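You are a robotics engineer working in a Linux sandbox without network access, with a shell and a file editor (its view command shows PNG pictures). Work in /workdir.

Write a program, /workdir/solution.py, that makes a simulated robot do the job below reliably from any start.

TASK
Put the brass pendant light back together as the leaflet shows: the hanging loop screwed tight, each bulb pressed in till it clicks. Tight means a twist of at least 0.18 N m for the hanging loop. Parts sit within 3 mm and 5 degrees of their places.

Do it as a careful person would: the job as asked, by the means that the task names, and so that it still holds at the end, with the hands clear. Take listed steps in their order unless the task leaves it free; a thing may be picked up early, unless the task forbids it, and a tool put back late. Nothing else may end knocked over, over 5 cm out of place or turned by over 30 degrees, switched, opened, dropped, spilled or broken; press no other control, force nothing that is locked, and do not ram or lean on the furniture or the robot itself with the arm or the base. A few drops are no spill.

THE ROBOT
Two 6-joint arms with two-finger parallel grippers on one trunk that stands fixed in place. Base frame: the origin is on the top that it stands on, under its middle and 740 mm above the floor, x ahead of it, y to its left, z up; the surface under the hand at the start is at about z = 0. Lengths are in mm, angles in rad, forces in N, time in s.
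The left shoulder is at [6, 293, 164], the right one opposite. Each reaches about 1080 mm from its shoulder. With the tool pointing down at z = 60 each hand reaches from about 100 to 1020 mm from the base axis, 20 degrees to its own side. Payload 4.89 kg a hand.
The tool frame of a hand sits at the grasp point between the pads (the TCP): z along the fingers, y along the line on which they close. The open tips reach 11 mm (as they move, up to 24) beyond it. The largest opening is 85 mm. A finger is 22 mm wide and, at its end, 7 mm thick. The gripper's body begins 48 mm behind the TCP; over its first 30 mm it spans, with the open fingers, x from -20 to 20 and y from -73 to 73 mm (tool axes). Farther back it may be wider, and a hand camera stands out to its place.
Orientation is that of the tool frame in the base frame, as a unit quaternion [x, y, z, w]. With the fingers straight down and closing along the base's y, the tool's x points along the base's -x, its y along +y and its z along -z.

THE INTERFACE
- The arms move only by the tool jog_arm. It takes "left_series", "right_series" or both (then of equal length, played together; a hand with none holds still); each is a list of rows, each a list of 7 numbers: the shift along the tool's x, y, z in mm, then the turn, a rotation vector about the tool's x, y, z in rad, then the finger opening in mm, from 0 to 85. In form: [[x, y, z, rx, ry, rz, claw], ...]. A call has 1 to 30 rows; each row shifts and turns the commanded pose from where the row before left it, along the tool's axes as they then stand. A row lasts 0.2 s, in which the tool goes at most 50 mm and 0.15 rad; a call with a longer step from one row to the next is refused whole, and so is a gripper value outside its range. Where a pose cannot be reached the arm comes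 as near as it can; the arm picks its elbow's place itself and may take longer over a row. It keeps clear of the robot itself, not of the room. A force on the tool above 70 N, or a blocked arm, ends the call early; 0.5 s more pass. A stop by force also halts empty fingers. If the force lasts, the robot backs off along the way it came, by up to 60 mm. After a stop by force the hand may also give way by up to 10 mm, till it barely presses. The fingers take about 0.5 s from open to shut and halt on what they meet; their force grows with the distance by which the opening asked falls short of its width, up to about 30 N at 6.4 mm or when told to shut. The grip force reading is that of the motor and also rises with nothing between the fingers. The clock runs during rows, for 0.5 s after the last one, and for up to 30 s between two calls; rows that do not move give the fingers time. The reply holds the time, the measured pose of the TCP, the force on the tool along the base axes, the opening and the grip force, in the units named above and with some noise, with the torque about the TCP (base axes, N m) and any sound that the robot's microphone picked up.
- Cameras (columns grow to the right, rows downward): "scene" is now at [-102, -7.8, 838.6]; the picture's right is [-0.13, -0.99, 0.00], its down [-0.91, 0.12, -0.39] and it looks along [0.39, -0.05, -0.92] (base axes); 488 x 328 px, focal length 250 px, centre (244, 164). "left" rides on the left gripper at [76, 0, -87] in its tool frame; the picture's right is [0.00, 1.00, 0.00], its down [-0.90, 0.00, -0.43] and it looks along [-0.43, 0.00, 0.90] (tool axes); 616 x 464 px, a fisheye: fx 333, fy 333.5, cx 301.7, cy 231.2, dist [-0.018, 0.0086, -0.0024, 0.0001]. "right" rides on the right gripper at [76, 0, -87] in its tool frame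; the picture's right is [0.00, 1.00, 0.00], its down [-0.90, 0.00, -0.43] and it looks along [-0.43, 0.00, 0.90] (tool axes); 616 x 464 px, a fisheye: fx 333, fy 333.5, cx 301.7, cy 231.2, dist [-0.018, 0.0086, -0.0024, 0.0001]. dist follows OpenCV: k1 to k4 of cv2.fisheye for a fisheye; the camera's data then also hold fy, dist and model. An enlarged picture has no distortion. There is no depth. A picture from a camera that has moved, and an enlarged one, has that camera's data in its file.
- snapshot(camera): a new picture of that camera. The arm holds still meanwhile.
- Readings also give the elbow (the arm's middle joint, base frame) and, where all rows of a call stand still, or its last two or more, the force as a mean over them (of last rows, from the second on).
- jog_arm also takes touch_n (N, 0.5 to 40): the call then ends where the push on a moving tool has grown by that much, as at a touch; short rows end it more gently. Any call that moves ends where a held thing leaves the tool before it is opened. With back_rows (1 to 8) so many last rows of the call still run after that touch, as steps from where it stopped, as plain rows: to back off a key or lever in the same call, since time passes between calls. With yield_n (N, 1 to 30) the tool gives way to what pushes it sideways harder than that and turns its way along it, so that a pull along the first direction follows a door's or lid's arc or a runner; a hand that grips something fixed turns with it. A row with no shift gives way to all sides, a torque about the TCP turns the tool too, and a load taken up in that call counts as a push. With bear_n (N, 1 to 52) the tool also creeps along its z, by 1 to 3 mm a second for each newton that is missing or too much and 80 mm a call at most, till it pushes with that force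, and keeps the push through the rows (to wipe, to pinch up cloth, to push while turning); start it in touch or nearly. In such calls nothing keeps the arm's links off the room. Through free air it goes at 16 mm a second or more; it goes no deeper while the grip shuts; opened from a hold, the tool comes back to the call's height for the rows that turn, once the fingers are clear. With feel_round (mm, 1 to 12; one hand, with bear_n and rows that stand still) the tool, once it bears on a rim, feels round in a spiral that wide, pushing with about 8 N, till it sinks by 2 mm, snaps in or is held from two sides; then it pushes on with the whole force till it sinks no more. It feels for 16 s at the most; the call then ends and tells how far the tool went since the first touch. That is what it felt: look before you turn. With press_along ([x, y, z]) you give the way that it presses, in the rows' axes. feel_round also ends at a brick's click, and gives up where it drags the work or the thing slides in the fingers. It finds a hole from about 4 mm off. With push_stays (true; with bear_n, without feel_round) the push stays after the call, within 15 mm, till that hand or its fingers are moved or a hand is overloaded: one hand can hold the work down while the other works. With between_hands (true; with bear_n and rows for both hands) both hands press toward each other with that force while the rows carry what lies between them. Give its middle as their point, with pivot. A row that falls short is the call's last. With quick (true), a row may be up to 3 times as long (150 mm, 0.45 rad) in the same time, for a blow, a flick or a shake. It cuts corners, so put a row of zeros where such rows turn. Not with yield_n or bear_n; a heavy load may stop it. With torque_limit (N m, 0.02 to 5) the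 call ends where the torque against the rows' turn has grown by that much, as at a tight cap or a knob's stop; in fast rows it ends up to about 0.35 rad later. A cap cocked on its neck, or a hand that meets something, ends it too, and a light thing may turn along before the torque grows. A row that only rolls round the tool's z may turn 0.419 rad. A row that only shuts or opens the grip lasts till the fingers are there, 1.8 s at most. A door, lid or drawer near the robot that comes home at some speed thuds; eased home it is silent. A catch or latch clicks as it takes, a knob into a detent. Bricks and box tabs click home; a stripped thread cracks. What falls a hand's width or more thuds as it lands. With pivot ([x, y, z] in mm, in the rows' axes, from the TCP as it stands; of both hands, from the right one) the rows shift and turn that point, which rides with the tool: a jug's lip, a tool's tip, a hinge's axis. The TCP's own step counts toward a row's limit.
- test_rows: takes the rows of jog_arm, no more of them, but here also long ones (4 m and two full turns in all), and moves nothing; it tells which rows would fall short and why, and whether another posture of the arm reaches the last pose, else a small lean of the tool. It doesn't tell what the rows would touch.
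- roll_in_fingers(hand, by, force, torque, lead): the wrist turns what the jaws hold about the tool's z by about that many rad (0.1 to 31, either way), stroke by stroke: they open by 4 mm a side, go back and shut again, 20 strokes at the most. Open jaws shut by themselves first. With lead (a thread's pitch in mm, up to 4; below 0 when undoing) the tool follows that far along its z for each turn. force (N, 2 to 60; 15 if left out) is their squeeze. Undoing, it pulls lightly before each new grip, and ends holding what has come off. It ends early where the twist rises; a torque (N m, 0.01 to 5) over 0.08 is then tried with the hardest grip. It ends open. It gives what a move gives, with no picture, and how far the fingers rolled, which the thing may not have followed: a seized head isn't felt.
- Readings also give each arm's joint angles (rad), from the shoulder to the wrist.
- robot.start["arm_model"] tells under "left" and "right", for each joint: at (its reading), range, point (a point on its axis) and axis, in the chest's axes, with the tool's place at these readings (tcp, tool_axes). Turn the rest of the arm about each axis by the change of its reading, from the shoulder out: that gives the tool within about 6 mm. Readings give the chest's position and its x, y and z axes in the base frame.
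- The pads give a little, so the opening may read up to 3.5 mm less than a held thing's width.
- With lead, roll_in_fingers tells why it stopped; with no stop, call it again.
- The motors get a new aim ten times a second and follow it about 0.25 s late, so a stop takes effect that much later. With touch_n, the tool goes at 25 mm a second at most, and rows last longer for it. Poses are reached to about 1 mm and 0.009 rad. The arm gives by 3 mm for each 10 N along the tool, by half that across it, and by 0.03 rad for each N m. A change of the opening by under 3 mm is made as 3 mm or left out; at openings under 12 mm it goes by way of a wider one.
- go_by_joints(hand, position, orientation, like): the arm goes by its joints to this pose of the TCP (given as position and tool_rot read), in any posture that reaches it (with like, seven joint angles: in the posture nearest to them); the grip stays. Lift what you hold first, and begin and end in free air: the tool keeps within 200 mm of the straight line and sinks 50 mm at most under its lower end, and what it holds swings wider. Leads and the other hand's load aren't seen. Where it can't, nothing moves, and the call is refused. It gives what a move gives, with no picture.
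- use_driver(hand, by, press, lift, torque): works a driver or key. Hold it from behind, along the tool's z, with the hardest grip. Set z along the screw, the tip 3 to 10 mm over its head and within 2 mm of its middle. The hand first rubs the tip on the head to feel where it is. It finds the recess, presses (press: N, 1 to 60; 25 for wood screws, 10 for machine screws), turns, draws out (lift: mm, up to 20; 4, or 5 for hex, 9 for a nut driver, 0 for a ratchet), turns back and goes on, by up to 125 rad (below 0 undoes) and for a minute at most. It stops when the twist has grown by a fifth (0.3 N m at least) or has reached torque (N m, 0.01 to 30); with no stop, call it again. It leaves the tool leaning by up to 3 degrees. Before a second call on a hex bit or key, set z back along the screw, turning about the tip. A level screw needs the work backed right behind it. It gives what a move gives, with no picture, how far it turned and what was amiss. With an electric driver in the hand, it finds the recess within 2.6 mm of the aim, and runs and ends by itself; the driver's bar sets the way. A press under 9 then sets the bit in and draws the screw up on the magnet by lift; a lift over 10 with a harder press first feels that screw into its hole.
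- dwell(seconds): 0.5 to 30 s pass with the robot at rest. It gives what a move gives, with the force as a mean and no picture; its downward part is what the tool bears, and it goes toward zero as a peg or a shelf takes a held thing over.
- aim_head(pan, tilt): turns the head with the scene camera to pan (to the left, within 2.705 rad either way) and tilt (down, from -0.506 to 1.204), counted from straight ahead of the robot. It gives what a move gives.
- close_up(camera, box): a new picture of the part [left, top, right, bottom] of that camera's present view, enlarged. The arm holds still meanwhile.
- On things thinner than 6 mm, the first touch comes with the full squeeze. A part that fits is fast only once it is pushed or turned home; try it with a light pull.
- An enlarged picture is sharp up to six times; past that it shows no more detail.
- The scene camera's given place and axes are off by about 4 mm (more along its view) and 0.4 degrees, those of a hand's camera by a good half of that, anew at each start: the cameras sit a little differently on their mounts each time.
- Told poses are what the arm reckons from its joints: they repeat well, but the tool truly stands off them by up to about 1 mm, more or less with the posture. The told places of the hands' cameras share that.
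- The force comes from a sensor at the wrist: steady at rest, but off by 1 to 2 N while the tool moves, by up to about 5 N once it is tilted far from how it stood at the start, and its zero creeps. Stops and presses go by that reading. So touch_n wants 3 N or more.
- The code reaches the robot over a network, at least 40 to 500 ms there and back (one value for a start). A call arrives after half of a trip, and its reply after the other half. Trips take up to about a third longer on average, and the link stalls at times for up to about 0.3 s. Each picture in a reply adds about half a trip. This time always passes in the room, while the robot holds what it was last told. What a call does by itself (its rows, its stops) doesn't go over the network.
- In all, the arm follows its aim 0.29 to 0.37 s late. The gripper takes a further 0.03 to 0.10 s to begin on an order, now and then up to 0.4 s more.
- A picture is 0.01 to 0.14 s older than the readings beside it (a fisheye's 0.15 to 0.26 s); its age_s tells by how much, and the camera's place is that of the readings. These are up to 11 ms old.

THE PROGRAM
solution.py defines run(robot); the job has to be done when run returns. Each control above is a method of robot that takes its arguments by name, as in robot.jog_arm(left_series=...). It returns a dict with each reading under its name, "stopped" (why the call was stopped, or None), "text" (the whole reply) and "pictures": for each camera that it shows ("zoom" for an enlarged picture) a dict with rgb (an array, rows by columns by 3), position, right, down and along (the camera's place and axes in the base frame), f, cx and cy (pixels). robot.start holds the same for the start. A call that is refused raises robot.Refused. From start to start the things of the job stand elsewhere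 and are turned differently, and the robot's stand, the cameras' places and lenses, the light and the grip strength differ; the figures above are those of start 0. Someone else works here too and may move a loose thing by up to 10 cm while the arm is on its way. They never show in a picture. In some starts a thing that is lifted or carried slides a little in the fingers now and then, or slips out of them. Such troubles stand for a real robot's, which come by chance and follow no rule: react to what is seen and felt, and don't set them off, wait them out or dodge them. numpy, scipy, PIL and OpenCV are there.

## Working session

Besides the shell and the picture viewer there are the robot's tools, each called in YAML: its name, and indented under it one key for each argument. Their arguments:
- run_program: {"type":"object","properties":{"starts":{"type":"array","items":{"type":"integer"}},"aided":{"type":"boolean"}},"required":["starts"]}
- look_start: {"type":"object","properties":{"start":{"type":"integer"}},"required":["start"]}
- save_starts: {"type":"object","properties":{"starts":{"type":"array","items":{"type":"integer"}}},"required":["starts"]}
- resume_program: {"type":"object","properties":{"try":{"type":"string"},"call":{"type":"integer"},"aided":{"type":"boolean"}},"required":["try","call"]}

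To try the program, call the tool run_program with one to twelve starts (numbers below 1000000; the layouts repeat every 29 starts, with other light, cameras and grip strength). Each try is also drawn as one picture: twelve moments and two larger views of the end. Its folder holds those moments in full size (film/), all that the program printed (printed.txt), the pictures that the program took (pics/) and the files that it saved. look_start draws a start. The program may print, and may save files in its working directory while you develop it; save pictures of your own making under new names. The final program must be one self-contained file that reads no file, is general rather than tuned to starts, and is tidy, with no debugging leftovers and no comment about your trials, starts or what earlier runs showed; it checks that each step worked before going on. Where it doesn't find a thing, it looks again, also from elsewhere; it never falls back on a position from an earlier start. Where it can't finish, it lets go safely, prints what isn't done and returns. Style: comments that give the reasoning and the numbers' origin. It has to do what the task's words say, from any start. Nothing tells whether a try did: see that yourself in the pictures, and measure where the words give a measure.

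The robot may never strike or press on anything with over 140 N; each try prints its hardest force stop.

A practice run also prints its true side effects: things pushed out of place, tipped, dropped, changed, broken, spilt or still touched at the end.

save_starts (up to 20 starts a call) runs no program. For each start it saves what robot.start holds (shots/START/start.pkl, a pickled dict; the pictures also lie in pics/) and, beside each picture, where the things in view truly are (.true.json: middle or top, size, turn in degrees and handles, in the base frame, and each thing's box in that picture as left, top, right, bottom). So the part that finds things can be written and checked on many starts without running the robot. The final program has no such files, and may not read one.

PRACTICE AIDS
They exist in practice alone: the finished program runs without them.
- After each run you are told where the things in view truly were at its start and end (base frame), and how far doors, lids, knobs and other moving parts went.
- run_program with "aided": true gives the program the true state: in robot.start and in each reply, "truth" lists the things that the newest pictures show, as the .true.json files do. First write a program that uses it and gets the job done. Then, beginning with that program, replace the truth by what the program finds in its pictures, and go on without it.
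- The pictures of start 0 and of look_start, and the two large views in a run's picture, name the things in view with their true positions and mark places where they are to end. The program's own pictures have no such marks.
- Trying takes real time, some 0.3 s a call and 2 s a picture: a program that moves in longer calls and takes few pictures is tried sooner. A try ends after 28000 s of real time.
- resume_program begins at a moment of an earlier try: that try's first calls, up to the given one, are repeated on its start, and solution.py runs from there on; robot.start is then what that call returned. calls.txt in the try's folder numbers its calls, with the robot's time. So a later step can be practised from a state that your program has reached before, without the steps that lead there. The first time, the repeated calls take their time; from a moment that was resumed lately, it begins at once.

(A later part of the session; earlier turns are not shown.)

```bash
cd /workdir; cat src/i_eyes.py dev/spy.py
```

```text
# ----------------------------------------------------------------------------------------------
# The robot: moving through free air, and looking
# ----------------------------------------------------------------------------------------------

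# (x, y to the hand's own side, yaw, lean) of the TCP, 410 mm up. With the first three each hand
# covers its half of the table; the others look again from elsewhere.
SURVEY = (((560, 270, 0, -0.35), (400, 90, 0, -0.35), (170, 170, 0, -0.25)),
          ((640, 480, 0, -0.1), (620, 60, 0, -0.1), (260, 0, -0.8, -0.3), (150, 620, 1.2, -0.3)))


class Observer:
    """Moves the arms about and keeps the scene up to date from what their cameras see."""

    def __init__(self, robot):
        self.robot, self.readings = robot, dict(robot.start)
        self.arms = {hand: Arm(robot, hand, self.readings) for hand in SIDE}
        self.lenses = {hand: Picture(robot.start["pictures"][hand]) for hand in SIDE}
        self.mounts = {hand: (MOUNT, MOUNT_AXES) for hand in SIDE}
        self.scene = None
        self.pegs = {}  # (hand, peg) -> its foot point as that hand sees it

    def room(self, hand):
        other = self.arms[OTHER[hand]].joints
        return self.scene.room(hand, other) if self.scene else Obstacles(hand, other, [])

    def travel(self, hand, position, axes, opening=None, held=None, then=()):
        """Goes to a pose, high over the loose parts. Returns False, unmoved, if there is no way.

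        held: the part in the fingers; then: further poses that must be within reach from there
        """
        arm, room = self.arms[hand], self.room(hand)
        room.level = SHADE.height
        opening = arm.opening if opening is None else opening
        narrow = min(opening, arm.opening)
        goal = solve_joints(hand, position, axes)[0]
        if np.isnan(goal).any():
            return False
        path = find_path(room, arm.joints, goal, float(arm.read("width")) if held else narrow, held and held.balls())
        poses = path and arm.along(path, (position, axes))
        if not poses or not arm.can_reach(poses + list(then)):
            return False
        # The fingers open only once the hand is there; two still rows let it settle for a picture.
        arm.glide(poses + poses[-1:] * 2, [narrow] * (len(poses) - 1) + [opening] * 3)
        return True

    def park(self, hand):
        """Puts a hand high up on its own side, out of the other's way."""
        if norm(self.arms[hand].position - PARKED[hand][0]) > 20 and not self.travel(hand, *PARKED[hand], 85):
            raise Trouble(f"the {hand} hand finds no way back")

    def placed(self, hand, picture, position):
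        """A hand camera's picture, put at the camera's true place."""
        axes = picture.axes @ MOUNT_AXES.T
        return picture.placed(position + axes @ self.mounts[hand][0], axes @ self.mounts[hand][1])

    def snapshot(self, hand):
        """The raw picture with where the hand and the whole robot were."""
        picture = Picture(self.robot.snapshot(camera=hand)["pictures"][hand])
        joints = {side: arm.joints for side, arm in self.arms.items()}
        openings = {side: float(np.clip(arm.read("width"), 0, 85)) for side, arm in self.arms.items()}
        return hand, picture, self.arms[hand].read("position"), robot_balls(joints, openings)

    def close_up(self, hand, parts):
        """An enlarged picture of some parts (or any points), with 10 mm to spare round them."""
        position, axes = self.arms[hand].measured
        points = np.vstack([part.wires().reshape(-1, 3) if isinstance(part, Part) else part for part in parts])
        camera = self.lenses[hand].placed(position + axes @ self.mounts[hand][0], axes @ self.mounts[hand][1])
        box = camera.box(points, 10 * camera.focal[0] / norm(points[0] - camera.position))
        return self.placed(hand, Picture(self.robot.close_up(camera=hand, box=box)["pictures"]["zoom"]), position)

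    def views(self, shots):
        """The snapshots that show the table, sorted by colour."""
        views = []
        for hand, picture, position, robot in shots:
            with contextlib.suppress(Trouble):
                views.append(View(self.placed(hand, picture, position), robot))
        return views

    def calibrate(self, shots):
        """Each camera sits a little off its told place; its own pictures of the open pads tell by how much."""
        for hand in SIDE:
            found = []
            for picture in [self.lenses[hand]] + [shot[1] for shot in shots if shot[0] == hand]:
                with contextlib.suppress(Trouble):
                    found.append(find_mount(picture, 85))
            if found:
                places, axes = zip(*found)
                self.mounts[hand] = np.mean(places, 0), Rotation.from_matrix(axes).mean().as_matrix()

    def fly_over(self, places):
        shots = []
        for hand, side in SIDE.items():
            self.park(OTHER[hand])
            for x, y, yaw, lean in places:
                if self.travel(hand, vec(x, side * y, 410), tool_axes(side * yaw, lean), 85):
                    shots.append(self.snapshot(hand))
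        return shots

    def cover_known(self, view):
        """Masks all in a view that is neither bare table nor a loose part, but for the rack."""
        view.cover_floor(self.scene.table)
        if self.scene.leaflet:
            view.cover_balls(self.scene.leaflet.balls())
        for thing in [self.scene.lamp, *self.scene.fitted.values()]:
            view.cover(thing.wires())

    def find_scene(self, shots):
        """The table and what stands fixed on it, or None without the lamp."""
        views = self.views(shots)
        table, leaflet = find_table(views), find_leaflet(views)
        for view in views:
            view.cover_floor(table)
            if leaflet:
                view.cover_balls(leaflet.balls())
        lamp = find_lamp(views)
        return lamp and Scene(table, lamp, leaflet, None)

    def update(self, shots, whole=False, any_rest=False):
        """Brings the loose parts up to date; the rack too if the `whole` table is in the pictures."""
        scene, views = self.scene, self.views(shots)
        for view in views:
            self.cover_known(view)
        if whole:
            scene.rack = find_rack(views) or scene.rack
        for view in views if scene.rack else ():
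            view.cover(scene.rack.wires())
        scene.loose = find_parts(views, scene.loose, {kind: len(scene.open_pegs(kind)) for kind in LEAFLET_ORDER}, any_rest)

    def survey(self):
        """Looks over the whole table, and again from elsewhere as long as something is missing."""
        shots = []
        for places in SURVEY:
            shots += self.fly_over(places)
            if self.scene is None:
                self.calibrate(shots)
                self.scene = self.find_scene(shots)
            for any_rest in (False, True) if self.scene else ():
                self.update(shots, whole=True, any_rest=any_rest)
                if not any(map(self.scene.missing, LEAFLET_ORDER)):
                    return
        if self.scene is None:
            raise Trouble("the lamp was not found")

    def measure_pegs(self):
        """Each hand measures the rod and the sockets from straight above, where errors of height do not tell."""
        lamp = self.scene.lamp
        for hand in ("right", "left"):
            self.park(OTHER[hand])
            for peg in (0, 1, 2, None):
                foot, body = lamp.peg(peg), HUB if peg is None else SOCKET
                for axes in (tool_axes(yaw, -0.2) for yaw in (0, -0.8, 0.8, -1.6, 1.6)):
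                    position = foot + 310 * UP - axes @ self.mounts[hand][0]
                    if self.travel(hand, position, axes, 85):
                        found, share = fit_peg(self.close_up(hand, [foot + 60 * UP + 30 * CIRCLE]), body, foot)
                        if share > CLEAR_SHARE:
                            self.pegs[hand, peg] = found
                            break
        if len({peg for _, peg in self.pegs}) < 2:
            raise Trouble("the lamp's rod and sockets were not seen clearly")
        values = least_squares(lambda v: np.ravel([Lamp(v, v[2]).peg(peg) - found for (_, peg), found in self.pegs.items()]),
                               [*lamp.centre[:2], lamp.yaw], loss="soft_l1").x
        self.scene.lamp = Lamp(values, values[2])
        # The two hands differ by a millimetre or so; a measurement that strays farther is a false one.
        self.pegs = {key: found for key, found in self.pegs.items() if norm(found - self.scene.lamp.peg(key[1])) < 2.5}

    def peg(self, hand, peg):
        return self.pegs.get((hand, peg), self.scene.lamp.peg(peg))

    def measure(self, picture, part, reach):
        """Corrects a loose part's pose from an enlarged picture. Returns whether it was seen."""
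        found, share = fit_resting(picture, part, self.scene.changed(gone=[part]).room("left").to_things, reach)
        if share > CLEAR_SHARE:
            part.origin, part.axis = found.origin, found.axis
        return share > CLEAR_SHARE

    def inspect(self, hand, part, yaw=0.0):
        """Looks down on a part, to see that it is still there and to measure it and its neighbours."""
        self.park(OTHER[hand])
        looks = 0
        for pose in self.scene.viewpoints(hand, part, yaw):
            if looks == 3 or not self.travel(hand, *pose, 85):
                continue
            looks += 1
            shots = [self.snapshot(hand)]
            self.update(shots)
            if part not in self.scene.loose:
                raise Trouble(f"the {part.kind.name} has been moved")
            near = [other for other in self.scene.loose if other is not part and other.distance(part.middle[None])[0] < 65]
            if not part.standing:
                self.find_ends(shots, part, near)
            picture = self.close_up(hand, [part, *near])
            if self.measure(picture, part, 7):
                for other in near:
                    self.measure(picture, other, 5)
                return
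        if looks:
            self.scene.loose.remove(part)
        raise Trouble(f"the {part.kind.name} was not seen clearly")

    def find_ends(self, shots, part, near):
        """Matches a lying part anew in a close picture, which tells its two ends apart better than the survey."""
        for view in self.views(shots):
            self.cover_known(view)
            for other in near:
                view.cover(other.wires())
            score, found = match_part([view], part.kind, part.middle, part.rise, part.yaw + np.arange(16) * np.pi / 8, 8)
            if score > 0.42:
                part.origin, part.axis = found.origin, found.axis



# ---- development only ----
import time as _time, pickle as _pickle, traceback as _tb
np.set_printoptions(precision=1, suppress=True, linewidth=200)
_LOG=open('log.txt','w'); _S=dict(n=0,t=0,truth=[],job=None,states={},pics=[])
def _log(*a): print(f"{_S['n']:4d} {_S['t']:6.1f}",*a,file=_LOG,flush=True)
def _short(k): return k.name.split()[-1]
class _Spy:
    def __init__(s,robot): s.r=robot; s.start=robot.start; s.Refused=robot.Refused
    def __getattr__(s,name):
        def call(**k):
            _S['n']+=1
            try: r=getattr(s.r,name)(**k)
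            except s.r.Refused as e: _log('REFUSED',name,e); raise
            _S['t']=r.get('time_s',_S['t'])
            if r.get('truth') and name in('snapshot','close_up'): _S['truth']=r['truth']
            extra=[l[:170] for l in r['text'].split('\n') if not re.match(r'(left|right)[_ ](?!hand)|time_s|chest|head |stopped in',l)]
            h=k.get('hand') or ('left' if 'left_series' in k else 'right')
            if name=='test_rows':
                if 'fall short' in r['text']: _log('   test_rows',r['text'][:300].replace('\n',' '))
            elif name in('jog_arm','roll_in_fingers') and (r['stopped'] or extra or len(k)>1):
                _log('     ',name[:4],h[0],{a:b for a,b in k.items() if 'series' not in a and a not in('press_along','hand')},'at',np.array(r[h+'_position']),'F',np.array(r[h+'_contact_force']),'w',r[h+'_width'],'|',(r['stopped'] or '')[:90].replace('the force on the tool changed by as much as was asked','TOUCH'),extra)
            return r
        return call
def _true(part):
    c=[t for t in _S['truth'] if t['name']==part.kind.name]
    if not c: return ''
    t=min(c,key=lambda t:norm(vec(*t['centre'])-part.middle)); return f"true-est {vec(*t['centre'])-part.middle} tilt {t.get('tilt')} yaw {t.get('yaw')}"
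def _overlay(name,picture,bodies,origin,axes):
    im=np.clip(picture.rgb[:,:,::-1],0,255).astype(np.uint8).copy()
    P,_=outline_of(bodies,spacing=2.5)((picture.position-origin)@axes)
    for u,v in np.clip(picture.project(origin+P@axes.T),-999,9999): cv2.circle(im,(int(u*16),int(v*16)),18,(0,0,255),-1,cv2.LINE_AA,4)
    cv2.putText(im,f"{_S['n']} {name}",(4,26),0,.9,(0,255,255),2); cv2.imwrite(f"o{_S['n']:04d}_{name.split()[0]}.jpg",im,[1,80])
def _wrapf(name,after):
    f=globals()[name]
    def g(*a,**k):
        r=f(*a,**k); after(r,*a,**k); return r
    globals()[name]=g
def _a(r,pic,body,foot): _log('   peg',r[0],'moved',r[0]-foot,f'{r[1]:.2f}'); _overlay(f'peg {r[1]:.2f}',pic,[body],r[0],np.eye(3))
_wrapf('fit_peg',_a)
def _a(r,pic,part,hid,reach):
    _log('   rest',_short(part.kind),r[0].middle,'moved',r[0].middle-part.middle,f'yaw {np.degrees(r[0].yaw):.0f} ({np.degrees(r[0].yaw-part.yaw):.0f}) share {r[1]:.2f} reach {reach}',_true(r[0]))
    if reach!=5: _overlay(f'rest {r[1]:.2f}',pic,part.kind.bodies,r[0].origin,axes_about(r[0].axis))
_wrapf('fit_resting',_a)
def _a(r,pic,held,w,reach):
    j=_S['job']; _log('   held',_short(held.kind),'moved',r[0].origin-held.origin,f'lean {np.degrees(lean_of(r[0])):.1f} ({np.degrees(lean_of(r[0])-lean_of(held)):.1f}) share {r[1]:.2f} reach {reach}',_true(carried(r[0],*j.arms[j.grasp.hand].measured)))
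    if reach<5:
        l=unit(np.cross(vec(0,1,0),r[0].axis)); _overlay(f'held {r[1]:.2f}',pic,held.kind.bodies,r[0].origin,np.stack([l,np.cross(r[0].axis,l),r[0].axis],1))
_wrapf('fit_held',_a)
def _a(r,pic,part,hid): _log('   seat',_short(part.kind),f'{r[0]:.1f} share {r[1]:.2f}',_true(part)); _overlay(f'seat {r[0]:.1f} {r[1]:.2f}',pic,part.kind.bodies,part.origin+r[0]*UP,axes_about(part.axis))
_wrapf('fit_seated',_a)
def _dump(j):
    sc=j.scene; P=lambda p:(p.kind.name,p.origin.tolist(),p.axis.tolist(),p.ready)
    d=dict(table=sc.table.tolist(),lamp=(sc.lamp.centre.tolist(),float(sc.lamp.yaw)),leaflet=sc.leaflet and (sc.leaflet.edge.tolist(),float(np.arctan2(sc.leaflet.axes[1,0],sc.leaflet.axes[0,0]))),
        rack=sc.rack and (sc.rack.centre.tolist(),float(np.arctan2(sc.rack.axes[1,0],sc.rack.axes[0,0]))),loose=[P(p) for p in sc.loose],fitted=[(k[1],P(p)) for k,p in sc.fitted.items()],
        pegs=[(k,v.tolist()) for k,v in j.pegs.items()],mounts={h:(m[0].tolist(),m[1].tolist()) for h,m in j.mounts.items()},openings={h:a.opening for h,a in j.arms.items()},
        lenses={h:(l.focal.tolist(),l.centre.tolist(),list(l.dist)) for h,l in j.lenses.items()})
    _S['states'][_S['n']]=d; _pickle.dump(_S['states'],open('states.pkl','wb'))
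def _load(j,d):
    K={k.name:k for k in LEAFLET_ORDER}
    def P(t): p=Part(K[t[0]],t[1],t[2]); p.ready=t[3]; return p
    sc=j.scene=Scene(np.array(d['table']),Lamp(*d['lamp']),d['leaflet'] and Leaflet(np.array(d['leaflet'][0]),d['leaflet'][1]),d['rack'] and Box(np.array(d['rack'][0]),d['rack'][1],RACK_HALF,RACK_TOP))
    sc.loose=[P(t) for t in d['loose']]; sc.fitted={(K[t[0]],g):P(t) for g,t in d['fitted']}
    j.pegs={tuple(k):np.array(v) for k,v in d['pegs']}; j.mounts={h:tuple(map(np.array,m)) for h,m in d['mounts'].items()}
    for h,a in j.arms.items(): a.opening=d['openings'][h]
def _wrapm(cls,name,before=None,after=None):
    f=getattr(cls,name)
    def g(s,*a,**k):
        t=_time.process_time()
        if before: before(s,*a,**k)
        try: r=f(s,*a,**k)
        except Trouble as e:
            if not getattr(e,'told',0): _log('TROUBLE in',name,':',e); e.told=1
            raise
        if after: after(s,r,_time.process_time()-t,*a,**k)
        return r
    setattr(cls,name,g)
_wrapm(Job,'step',lambda s,k:(_log('STEP',_short(k)),_dump(s)))
_wrapm(Job,'recover',lambda s:_log('RECOVER'))
_wrapm(Job,'put_down',lambda s:_log('  put_down'),lambda s,r,t:_log('  laid',s.scene.loose[-1].middle,f'rise {s.scene.loose[-1].rise:.2f}'))
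_wrapm(Job,'lower',None,lambda s,r,t:_log(f'  lowered to {s.foot_height()-s.held.kind.seat:.1f}'))
_wrapm(Job,'line_up',None,lambda s,r,t:_log(f'  lined up peg {r.peg} yaw {np.degrees(r.yaw):.0f} gap {r.gap:.1f} miss',(carried(s.held,*s.arms[s.grasp.hand].measured).origin-s.peg(s.grasp.hand,r.peg))[:2]))
_wrapm(Job,'reach',None,lambda s,r,t,g:_log(f"  gripped w {s.arms[g.hand].read('width')} ({g.width:.1f}) gap {g.gap:.1f}"))
_wrapm(Scene,'next_move',None,lambda s,r,t,k:_log(f"  plan {_short(r[0].part.kind)} at {r[0].part.middle} {r[0].hand} {'fit' if r[1] else 'SHIFT'} lean {np.degrees(lean_of(r[0].held)):.0f} tilt {np.degrees(np.arccos(min(1,-r[0].axes[2,2]))):.0f} w {r[0].width:.0f} gap {r[0].gap:.1f} merit {r[0].merit:.1f} ({t:.0f}s)"))
_wrapm(Observer,'survey',lambda s:_log('SURVEY'),lambda s,r,t:_log('  lamp',s.scene.lamp.centre,round(s.scene.lamp.yaw,3),'missing',[_short(k) for k in LEAFLET_ORDER if s.scene.missing(k)],'rack',s.scene.rack and s.scene.rack.centre,'leaflet',s.scene.leaflet and s.scene.leaflet.edge,f'({t:.0f}s)',[f'{_short(p.kind)}{p.middle[:2].round()}' for p in s.scene.loose]))
def _a(s,*a,**k): _S['before']=list(s.scene.loose)
def _b(s,r,t,*a,**k):
    if _S['before'] and set(_S['before'])!=set(s.scene.loose): _log('  CHANGE gone',[f'{_short(p.kind)}{p.middle.round()}' for p in _S['before'] if p not in s.scene.loose],'new',[f'{_short(p.kind)}{p.middle.round()} r{p.rise:.1f} {_true(p)}' for p in s.scene.loose if p not in _S['before']])
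_wrapm(Observer,'update',_a,_b)
_wrapm(Observer,'travel',None,lambda s,r,t,h,p,*a,**k:r or _log('   no travel',h,p))
_init=Job.__init__
def _newinit(s,robot):
    d=globals().get('STATE')
    if d: robot.start=dict(robot.start,pictures={h:dict(rgb=np.zeros((464,616,3)),position=[0,0,0],right=[1,0,0],down=[0,1,0],along=[0,0,1],f=l[0][0],fy=l[0][1],cx=l[1][0],cy=l[1][1],dist=l[2]) for h,l in d['lenses'].items()})
    _init(s,robot); _S['job']=s
    if d:
        _load(s,d); _S['n']=STATE_CALL
        def first(): s.survey=lambda *a:Job.survey(s,*a)
        s.survey=first; s.measure_pegs=lambda:None
Job.__init__=_newinit
_run=run
def run(robot):
    try: globals().get('experiment',_run)(_Spy(robot))
    except Exception: _log(_tb.format_exc()); raise
    _log('END',f'cpu {_time.process_time():.0f}')
```

```bash
cd /workdir; cat src/f_camera.py src/g_find.py
```

```text
# ----------------------------------------------------------------------------------------------
# Pictures
# ----------------------------------------------------------------------------------------------

# A hand camera's nominal place and axes (right, down, along) in the tool's axes, and its lens.
MOUNT = vec(75.7, 0, -87)
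MOUNT_AXES = np.array([[0, 1, 0], [-0.9028, 0, -0.43], [-0.43, 0, 0.9028]]).T


class Picture:
    """A picture with its camera: a pinhole, or a fisheye where `dist` is given."""

    def __init__(self, data):
        self.rgb = np.asarray(data["rgb"], np.float32)
        self.position = np.array(data["position"], float)
        self.axes = np.array([data["right"], data["down"], data["along"]], float).T
        self.focal, self.centre = vec(data["f"], data.get("fy", data["f"])), vec(data["cx"], data["cy"])
        self.dist = data.get("dist")
        self.size = vec(self.rgb.shape[1], self.rgb.shape[0])

    def placed(self, position, axes):
        """The same picture with its camera at another pose, as for another frame of reference."""
        moved = copy.copy(self)
        moved.position, moved.axes = position, axes
        return moved

    def bent(self, angle):
        return np.polyval([*self.dist[::-1], 1], angle ** 2)

    def project(self, points):
        local = (points - self.position) @ self.axes
        if self.dist is None:
            return local[..., :2] / np.maximum(local[..., 2:], 1e-6) * self.focal + self.centre
        angle = np.arctan2(norm(local[..., :2]), local[..., 2])
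        return unit(local[..., :2]) * (angle * self.bent(angle))[..., None] * self.focal + self.centre

    def rays(self, pixels):
        flat = (pixels - self.centre) / self.focal
        angle = np.arctan(norm(flat))
        if self.dist is not None:
            for _ in range(5):
                angle = norm(flat) / self.bent(angle)
        return np.concatenate([unit(flat) * np.sin(angle)[..., None], np.cos(angle)[..., None]], -1) @ self.axes.T

    def shows(self, pixels, border=2):
        return ((pixels >= border) & (pixels <= self.size - 1 - border)).all(-1)

    def box(self, points, margin):
        """A square for close_up round these points, kept inside the picture."""
        pixels = self.project(points)
        low, high = pixels.min(0), pixels.max(0)
        # An enlarged picture is sharp up to six times, so a smaller box would gain nothing.
        side = np.clip((high - low).max() + 2 * margin, self.size[0] / 6, self.size[1] - 2)
        corner = np.clip((low + high - side) / 2, 0, self.size - 1 - side)
        return [int(v) for v in (*corner, *(corner + side))]


def sample(image, pixels):
    """The image between its pixels; zero outside."""
    flat = pixels.reshape(-1, 2).astype(np.float32)
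    count = len(flat)
    flat = np.resize(flat, (-(-count // 1000), 1000, 2))
    values = cv2.remap(image, flat, None, cv2.INTER_LINEAR, borderMode=cv2.BORDER_CONSTANT)
    return values.reshape(-1, *image.shape[2:])[:count].reshape(*pixels.shape[:-1], *image.shape[2:])


def edge_field(image, blur):
    """For each pixel (a, b, c): an edge with the normal (x, y) scores a x² + b x y + c y², up to 1.

    The colour gradient is measured against the strongest one close by, so that a faint outline
    counts about as much as a glint, and against the picture's own grain.
    """
    smooth = cv2.GaussianBlur(image, (0, 0), blur)
    x, y = (cv2.Sobel(smooth, cv2.CV_32F, *order, scale=blur / 8) for order in ((1, 0), (0, 1)))
    field = np.dstack([(x * x).sum(2), 2 * (x * y).sum(2), (y * y).sum(2)])
    power = field[..., 0] + field[..., 2]
    width = 2 * int(1.5 * blur + 0.5) + 1
    peak = cv2.dilate(power, cv2.getStructuringElement(cv2.MORPH_ELLIPSE, (width, width)))
    return field / (peak + 8 * np.percentile(power[::4, ::4], 35) + 3)[..., None]


def fit_outline(picture, outline, posed, reach, levers):
    """Moves a model till its edges lie on the picture's. Returns its values and the share of edges found.

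    outline(camera): points on the edges that a camera at that place sees, and the edges' directions
    posed(values):   the model's origin and axes for some values, all zero at the first guess
    reach, levers:   for each value how far to search, and how many mm of edge one unit of it moves
    """
    values, reach, levers = np.zeros(len(reach)), np.array(reach, float), np.array(levers, float)
    per_mm = picture.focal[0] / norm(posed(values)[0] - picture.position)
    # The steps shrink from about a sixth of the reach to a fraction of a pixel.
    step = max((reach * levers).max() / (12 if len(reach) < 3 else 6), 0.5 / per_mm)
    counts, fields = np.ceil(reach * levers / step).astype(int), {}
    candidates = [values]
    while True:
        blur = round(max(1.3, 0.65 * step * per_mm), 1)
        if blur not in fields:
            fields[blur] = edge_field(picture.rgb, blur)
        moves = np.array(list(itertools.product(*(range(-n, n + 1) for n in counts)))) * step / levers
        found = []
        for values in candidates:
            origin, axes = posed(values)
            points, directions = outline((picture.position - origin) @ axes)

            def seen(change, shift=0.0):
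                origin, axes = posed(values + change)
                return picture.project(origin + (points + shift) @ axes.T)

            pixels = seen(0)
            x, y = unit(seen(0, 0.1 * directions) - pixels).T
            weights = np.stack([y * y, -x * y, x * x], 1).astype(np.float32)
            slopes = np.array([(seen(change) - seen(-change)) / (2 * change.sum()) for change in np.diag(1 / levers)])
            shown = max(picture.shows(pixels).sum(), len(pixels) / 2, 1)
            scores = (sample(fields[blur], pixels + np.tensordot(moves, slopes, 1)) * weights).sum((1, 2)) / shown
            # The best few separate peaks are followed up, as the first steps are coarse.
            for _ in range(3 if len(candidates) == 1 and step * per_mm > 2.5 else 1):
                best = scores.argmax()
                found.append((scores[best], values + moves[best]))
                scores[(abs(moves - moves[best]) * levers).max(1) < 2.1 * step] = -1
        found.sort(key=lambda pair: -pair[0])
        if step * per_mm < 0.3:
            return found[0][1], float(found[0][0])
        candidates = [values for _, values in found[:3 if step * per_mm > 2.5 else 1]]
        step, counts = step / 2, np.full(len(reach), 3 if len(reach) < 4 else 2)


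def outline_of(bodies, screens=(), spacing=1.5):
    """The outline function for fit_outline: the edges of `bodies` that neither they nor `screens` hide."""
    def outline(camera):
        points, directions = (np.vstack(found) for found in zip(*(body.edges(camera, spacing) for body in bodies)))
        sight = points[:, None] + unit(camera - points)[:, None] * np.r_[0:6:0.5, 6:70:1.0, 70:120:2.0][:, None]
        # A line of sight that only grazes a surface counts as free.
        hidden = np.any([(body.distance(sight) < -0.15).any(1) for body in (*bodies, *screens)], 0)
        return points[~hidden], directions[~hidden]
    return outline


def find_mount(picture, opening):
    """A hand camera's true place and axes in the tool's axes, from the light strips on the pads' sides.

    The strips lie 11 mm to the camera's side of the tool, 1.45 to 6.65 mm behind the pads' faces,
    and end 37 mm behind the fingertips.
    """
    tip, half = fingertip(opening), opening / 2
    points, outward = [], []
    for side in (-1, 1):
        for z in np.linspace(tip - 34, tip - 11, 24):
            points += [(11, side * (half + 1.45), z), (11, side * (half + 6.65), z)]
            outward += [(0, -side, 0), (0, side, 0)]
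        points += [(11, side * (half + y), tip - 37) for y in np.linspace(2.8, 5.4, 6)]
        outward += [(0, 0, -1)] * 6
    points, outward, grey = np.array(points), np.array(outward, float), picture.rgb.mean(2)

    def camera(error):
        return picture.placed(MOUNT + error[:3], turn(error[3:6]) @ MOUNT_AXES)

    pixels = camera(np.zeros(6)).project(points)
    along = unit(camera(np.zeros(6)).project(points + 0.1 * np.cross(outward, vec(1, 0, 0))) - pixels)
    normals = along[:, ::-1] * vec(1, -1)
    normals *= np.sign(((camera(np.zeros(6)).project(points + 0.1 * outward) - pixels) * normals).sum(1))[:, None]

    def contrast(error):
        pixels = camera(error).project(points)
        return np.minimum(sample(grey, pixels - 2 * normals) - sample(grey, pixels + 2 * normals), 60).mean()

    steps = np.arange(-6, 6.1, 0.75)
    error = max((np.r_[MOUNT_AXES @ shift, 0, 0, 0, 0] for shift in itertools.product(steps, steps, (-4, 0, 4))), key=contrast)
    for reach in (4, 2.5, 2):
        offsets = np.arange(-reach - 3, reach + 3.01, 0.25)
        pixels = camera(error).project(points)
        fall = -gaussian_filter1d(sample(grey, pixels[:, None] + offsets[:, None] * normals[:, None]), 4, axis=1, order=1)
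        fall[:, abs(offsets) > reach] = 0
        weight = np.maximum(fall - 0.5 * fall.max(1, keepdims=True), 0) * (abs(offsets - offsets[fall.argmax(1), None]) < 2)
        edges = pixels + normals * (weight @ offsets / np.maximum(weight.sum(1), 1e-9))[:, None]

        def misfit(error):
            # error[6] lets blur widen the strips. The mount is off by some 2.5 mm and 0.003 rad.
            off = ((camera(error).project(points) - edges) * normals).sum(1) + error[6]
            return np.r_[off / 0.4, error[:3] / 2.5, error[3:6] / 0.003, error[6] / 0.3]

        error = least_squares(misfit, error, loss="soft_l1").x
    if np.median(abs(misfit(error))) > 1.5:
        raise Trouble("the pads are not seen clearly")
    return camera(error).position, camera(error).axes


# ----------------------------------------------------------------------------------------------
# Finding things: their shapes are matched to their colours, in several pictures at once
# ----------------------------------------------------------------------------------------------

CELL = 4.0
TABLE_GRID = np.stack(np.meshgrid(np.arange(-220, 800, CELL), np.arange(-820, 820, CELL), [0.0], indexing="ij"), -1)[:, :, 0]


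def tint_of(picture):
    """The picture's colours against those of the table close by, and where the table shows."""
    red, green, blue = cv2.split(np.log(cv2.GaussianBlur(picture.rgb, (0, 0), 0.8) + 6))
    tint = np.dstack([green, red - green, blue - green])
    small = cv2.resize(tint, None, fx=1 / 8, fy=1 / 8, interpolation=cv2.INTER_AREA)
    # The table's green is the commonest colour among those that light and cameras can make of it.
    greens = small[(abs(small[..., 1:] - (-0.11, -0.17)) < 0.115).all(-1)]
    if len(greens) < 20:
        raise Trouble("the table is not in the picture")
    table = np.median(greens, 0)
    for blur, tolerance in ((12, 0.07), (5, 0.045)):
        weight = (norm((small - table)[..., 1:]) < tolerance).astype(np.float32)[..., None]
        table = (cv2.GaussianBlur(small * weight, (0, 0), blur) + 0.01 * table) \
            / (cv2.GaussianBlur(weight, (0, 0), blur)[..., None] + 0.01)
    return tint - cv2.resize(table.astype(np.float32), tint.shape[1::-1], interpolation=cv2.INTER_LINEAR)


class View:
    """A picture sorted by colour. `free` marks where it shows the table, or unknown things on it."""

    def __init__(self, picture, robot):
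        self.picture, self.tint = picture, tint_of(picture)
        self.free, self.matches = np.ones(self.tint.shape[:2], np.uint8), {}
        self.cover_balls(robot)

    def layers(self, colour):
        """For each pixel: whether it is free and has this colour, and whether it is free."""
        if colour not in self.matches:
            self.matches[colour] = colour.match(self.tint)
        return np.dstack([self.matches[colour] * self.free, self.free.astype(np.float32)])

    def scale(self, point):
        """Pixels for each mm at this point."""
        return self.picture.focal[0] / norm(point - self.picture.position)

    def paint(self, wires, grow=0.0):
        """The pixels of a body, grown by so many mm."""
        mask = np.zeros_like(self.free)
        wires = wires[((wires - self.picture.position) @ self.picture.axes[:, 2] > 10).all(1)]
        if len(wires):
            pixels = np.clip(self.picture.project(wires), -9999, 9999)
            thickness = max(1, round((WIRE_GAP + 2 * grow) * self.scale(wires.mean((0, 1)))))
            cv2.polylines(mask, list(np.round(16 * pixels).astype(np.int32)), True, 1, thickness, cv2.LINE_8, 4)
        return mask

    def cover(self, wires, grow=2.0):
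        self.free[self.paint(wires, grow) > 0] = 0

    def cover_balls(self, balls):
        balls = balls[(balls[:, :3] - self.picture.position) @ self.picture.axes[:, 2] > 10]
        # The fisheye draws a ball up to a fifth wider near its edge.
        for pixel, radius in zip(self.picture.project(balls[:, :3]), 1.2 * balls[:, 3] * self.scale(balls[:, :3]) + 3):
            cv2.circle(self.free, np.clip(pixel, -9999, 9999).astype(int).tolist(), int(radius), 0, -1)

    def cover_floor(self, table):
        rows, columns = np.indices(np.array(self.free.shape) // 4) * 4 + 1.5
        rays = self.picture.rays(np.dstack([columns, rows]))
        places = self.picture.position[:2] - self.picture.position[2] * rays[..., :2] / np.minimum(rays[..., 2:], -1e-3)
        inside = ((places > table[0]) & (places < table[1])).all(-1).astype(np.uint8)
        self.free *= cv2.resize(inside, self.free.shape[::-1], interpolation=cv2.INTER_NEAREST)


def colour_map(views, colour, height, blur):
    """Over the table's grid: how much of what the views show at this height has the colour."""
    places = TABLE_GRID + height * UP
    total = sum(sample(view.layers(colour), view.picture.project(places)) for view in views)
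    total = cv2.GaussianBlur(total, (0, 0), blur / CELL)
    return total[..., 0] / (total[..., 1] + 0.3)


def patches_of(views, colour, height, blur, count):
    """The places on the table where most of a colour shows at this height, the strongest first."""
    share = colour_map(views, colour, height, blur)
    peaks = (share >= cv2.dilate(share, np.ones((5, 5), np.uint8))) & (share > 0.12)
    return TABLE_GRID[peaks][np.argsort(-share[peaks])[:count]]


def shape_scores(layers, wires, shifts):
    """For each shift of a body: the share of its pixels that have the colour, less that of a band round it.

    layers: pairs of a view and its layers for that colour. Also returns how much of the body is in
    sight, 1 being about 600 pixels; with too little the score is drawn toward 0.
    """
    middle, sums = wires.mean((0, 1)), np.zeros((2, len(shifts), 2))
    for view, layer in layers:
        centre, scale = view.picture.project(middle), view.scale(middle)
        if not view.picture.shows(centre, -25 * scale):
            continue
        body = view.paint(wires)
        inner, outer = (cv2.dilate(body, np.ones((2 * reach + 1,) * 2, np.uint8)) for reach in (1, int(2.5 + 3 * scale)))
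        moves = view.picture.project(middle + shifts) - centre
        for total, mask in zip(sums, (body, outer - inner)):
            if mask.any():
                pixels = cv2.findNonZero(mask)[:, 0]
                some = pixels[np.linspace(0, len(pixels) - 1, 150).astype(int)]
                total += sample(layer, some + moves[:, None]).mean(1) * np.sqrt(len(pixels)) / 25
    inside, outside = sums[..., 0] / (sums[..., 1] + 0.2)
    return inside - outside, sums[0, :, 1]


def square(reach, step):
    steps = np.arange(-reach, reach + step / 2, step)
    return np.array([(x, y, 0) for x in steps for y in steps])


def best_pose(views, colour, wires_at, place, yaws, reach):
    """Searches round `place` and over the yaws for a body's best match. Returns (score, place, yaw)."""
    layers = [(view, view.layers(colour)) for view in views]
    step, yaw_step = reach / 4, yaws[1] - yaws[0] if len(yaws) > 1 else 0
    while True:
        shifts = square(4 * step, step)
        scores = np.array([shape_scores(layers, wires_at(place, yaw), shifts)[0] for yaw in yaws])
        which, where = np.unravel_index(scores.argmax(), scores.shape)
        place, yaw = place + shifts[where], yaws[which]
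        if step < 1 or scores.max() < 0.15:
            return scores.max(), place, yaw
        step, yaw_step = step / 2.6, yaw_step / 2.6
        yaws = yaw + yaw_step * np.arange(-2, 3) if yaw_step else yaws


def find_table(views):
    """The table's lowest and highest x and y."""
    green = colour_map(views, GREEN, 0, 3) > 0.4
    rows, columns = (np.flatnonzero(green.sum(axis) > 40)[[0, -1]] for axis in (1, 0))
    return TABLE_GRID[rows, columns, :2]


def find_lamp(views):
    """The lamp, or None. Its arms repeat every third of a turn and its plate every quarter."""
    found = []
    for place in patches_of(views, BRASS_OR_WOOD, 30, 28, 2):
        _, place, yaw = best_pose(views, BRASS_OR_WOOD, lambda at, yaw: Lamp(at, yaw).wires(), place, np.arange(-6, 6) * np.pi / 18, 20)
        found += [best_pose(views, BRASS_OR_WOOD, lambda at, yaw: Lamp(at, yaw).wires(), place, [yaw + third * 2 * np.pi / 3], 3)
                  for third in range(3)]
    score, place, yaw = max(found, key=lambda pose: pose[0], default=(0, None, None))
    return Lamp(place, yaw) if score > 0.45 else None


def find_rack(views):
    """The wooden rack that the bulbs came from, or None."""
    score, place, yaw = max((best_pose(views, WOOD, lambda at, yaw: Box(at, yaw, RACK_HALF, RACK_TOP).wires(), place,
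                                       np.arange(-9, 9) * np.pi / 18, 40) for place in patches_of(views, WOOD, RACK_TOP, 22, 5)),
                            key=lambda pose: pose[0], default=(0, None, None))
    return Box(place, yaw, RACK_HALF, RACK_TOP) if score > 0.45 else None


def find_leaflet(views):
    """The leaflet, or None: a sheet that is white just inside its lower and side edges, and not outside."""
    slope, layers = unit(vec(LEAFLET_DEPTH, 0, LEAFLET_TOP)), [view.layers(WHITE) for view in views]

    def marks(inset):
        low = [max(inset, 0) * slope + vec(min(inset, 0), y, 0) for y in np.linspace(-190, 190, 16)]
        return low + [up * slope + vec(0, side * (LEAFLET_HALF - inset), 0) for side in (-1, 1) for up in range(20, 170, 20)]

    def score(edges, yaw, inset):
        points = edges[:, None, None] + np.array([marks(inset), marks(-inset)]) @ turn(yaw * UP).T
        total = sum(sample(layer, view.picture.project(points)).sum(2) for view, layer in zip(views, layers))
        return (total[..., 0] / (total[..., 1] + 10)) @ vec(1, -1)

    edges, yaws, inset = TABLE_GRID[90::6, ::6].reshape(-1, 3), np.arange(-3, 4) * 0.12, 20
    for _ in range(4):
        scores = np.array([score(edges, yaw, inset) for yaw in yaws])
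        which, where = np.unravel_index(scores.argmax(), scores.shape)
        edge, yaw = edges[where], yaws[which]
        edges, yaws, inset = edge + square(1.5 * inset, inset / 3), yaw + (yaws - yaws[3]) / 2.5, max(inset / 2, 4)
    return Leaflet(edge, yaw) if scores.max() > 0.3 else None


def match_part(views, kind, place, rise, yaws, reach):
    """The best match of a part that rests in this way near `place`: (score, part)."""
    if abs(rise) > 1 and kind is not LOOP:
        yaws = [0.0]
    score, place, yaw = best_pose(views, kind.colour, lambda at, yaw: kind.resting(at, rise, yaw).wires(), place, yaws, reach)
    return score, kind.resting(place, rise, yaw)


def score_of(views, part):
    """A part's score where it is thought to be, and how much of it would be in sight there."""
    scores, sight = shape_scores([(view, view.layers(part.kind.colour)) for view in views], part.wires(), square(3, 1.5))
    return scores.max(), sight.min()


def find_parts(views, known, counts, any_rest):
    """Brings the list of loose parts up to date from these views; their pixels get covered.

    known:    the parts as last seen. They are kept unless their place is in sight and empty.
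    counts:   how many of each kind lie on the table
    any_rest: whether things may have fallen and rest in other ways than the usual one
    """
    seen, unseen = [], []

    def accept(part):
        seen.append(part)
        for view in views:
            view.cover(part.wires())

    # Tall things go first, as they hide others.
    for part in sorted(known, key=lambda part: -part.middle[2]):
        score, sight = score_of(views, part)
        if score > 0.42:
            accept(part)
        elif sight < 0.6 or score > 0.25:
            unseen.append(part)
            for view in views:
                view.cover(part.wires())
    for kinds in ((COLUMN,), (DISH,), (SHADE,), (SLEEVE,), (BULB,), (COLLAR, LOOP)):
        def wanted(kind):
            return counts[kind] - sum(part.kind is kind for part in seen)

        candidates = [match_part(views, kind, place, rise, np.arange(16) * np.pi / 8, 6 + 0.6 * kind.radius)
                      for kind in kinds if wanted(kind)
                      for rise in (kind.rests if any_rest else kind.rests[:1])
                      for place in patches_of(views, kind.colour, kind.resting(UP, rise).middle[2], kind.radius / 2, wanted(kind) + 3)]
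        for score, part in sorted(candidates, key=lambda pair: -pair[0]):
            if wanted(part.kind) and score > 0.42 and score_of(views, part)[0] > 0.42:
                # If none is missing, this can only be one from out of sight that was moved, by 10 cm at most.
                alike = sorted((other for other in unseen if other.kind is part.kind), key=lambda other: norm(other.middle - part.middle))
                if len(alike) == wanted(part.kind):
                    if norm(alike[0].middle - part.middle) > 115:
                        continue
                    unseen.remove(alike[0])
                accept(part)
    return seen + unseen
```

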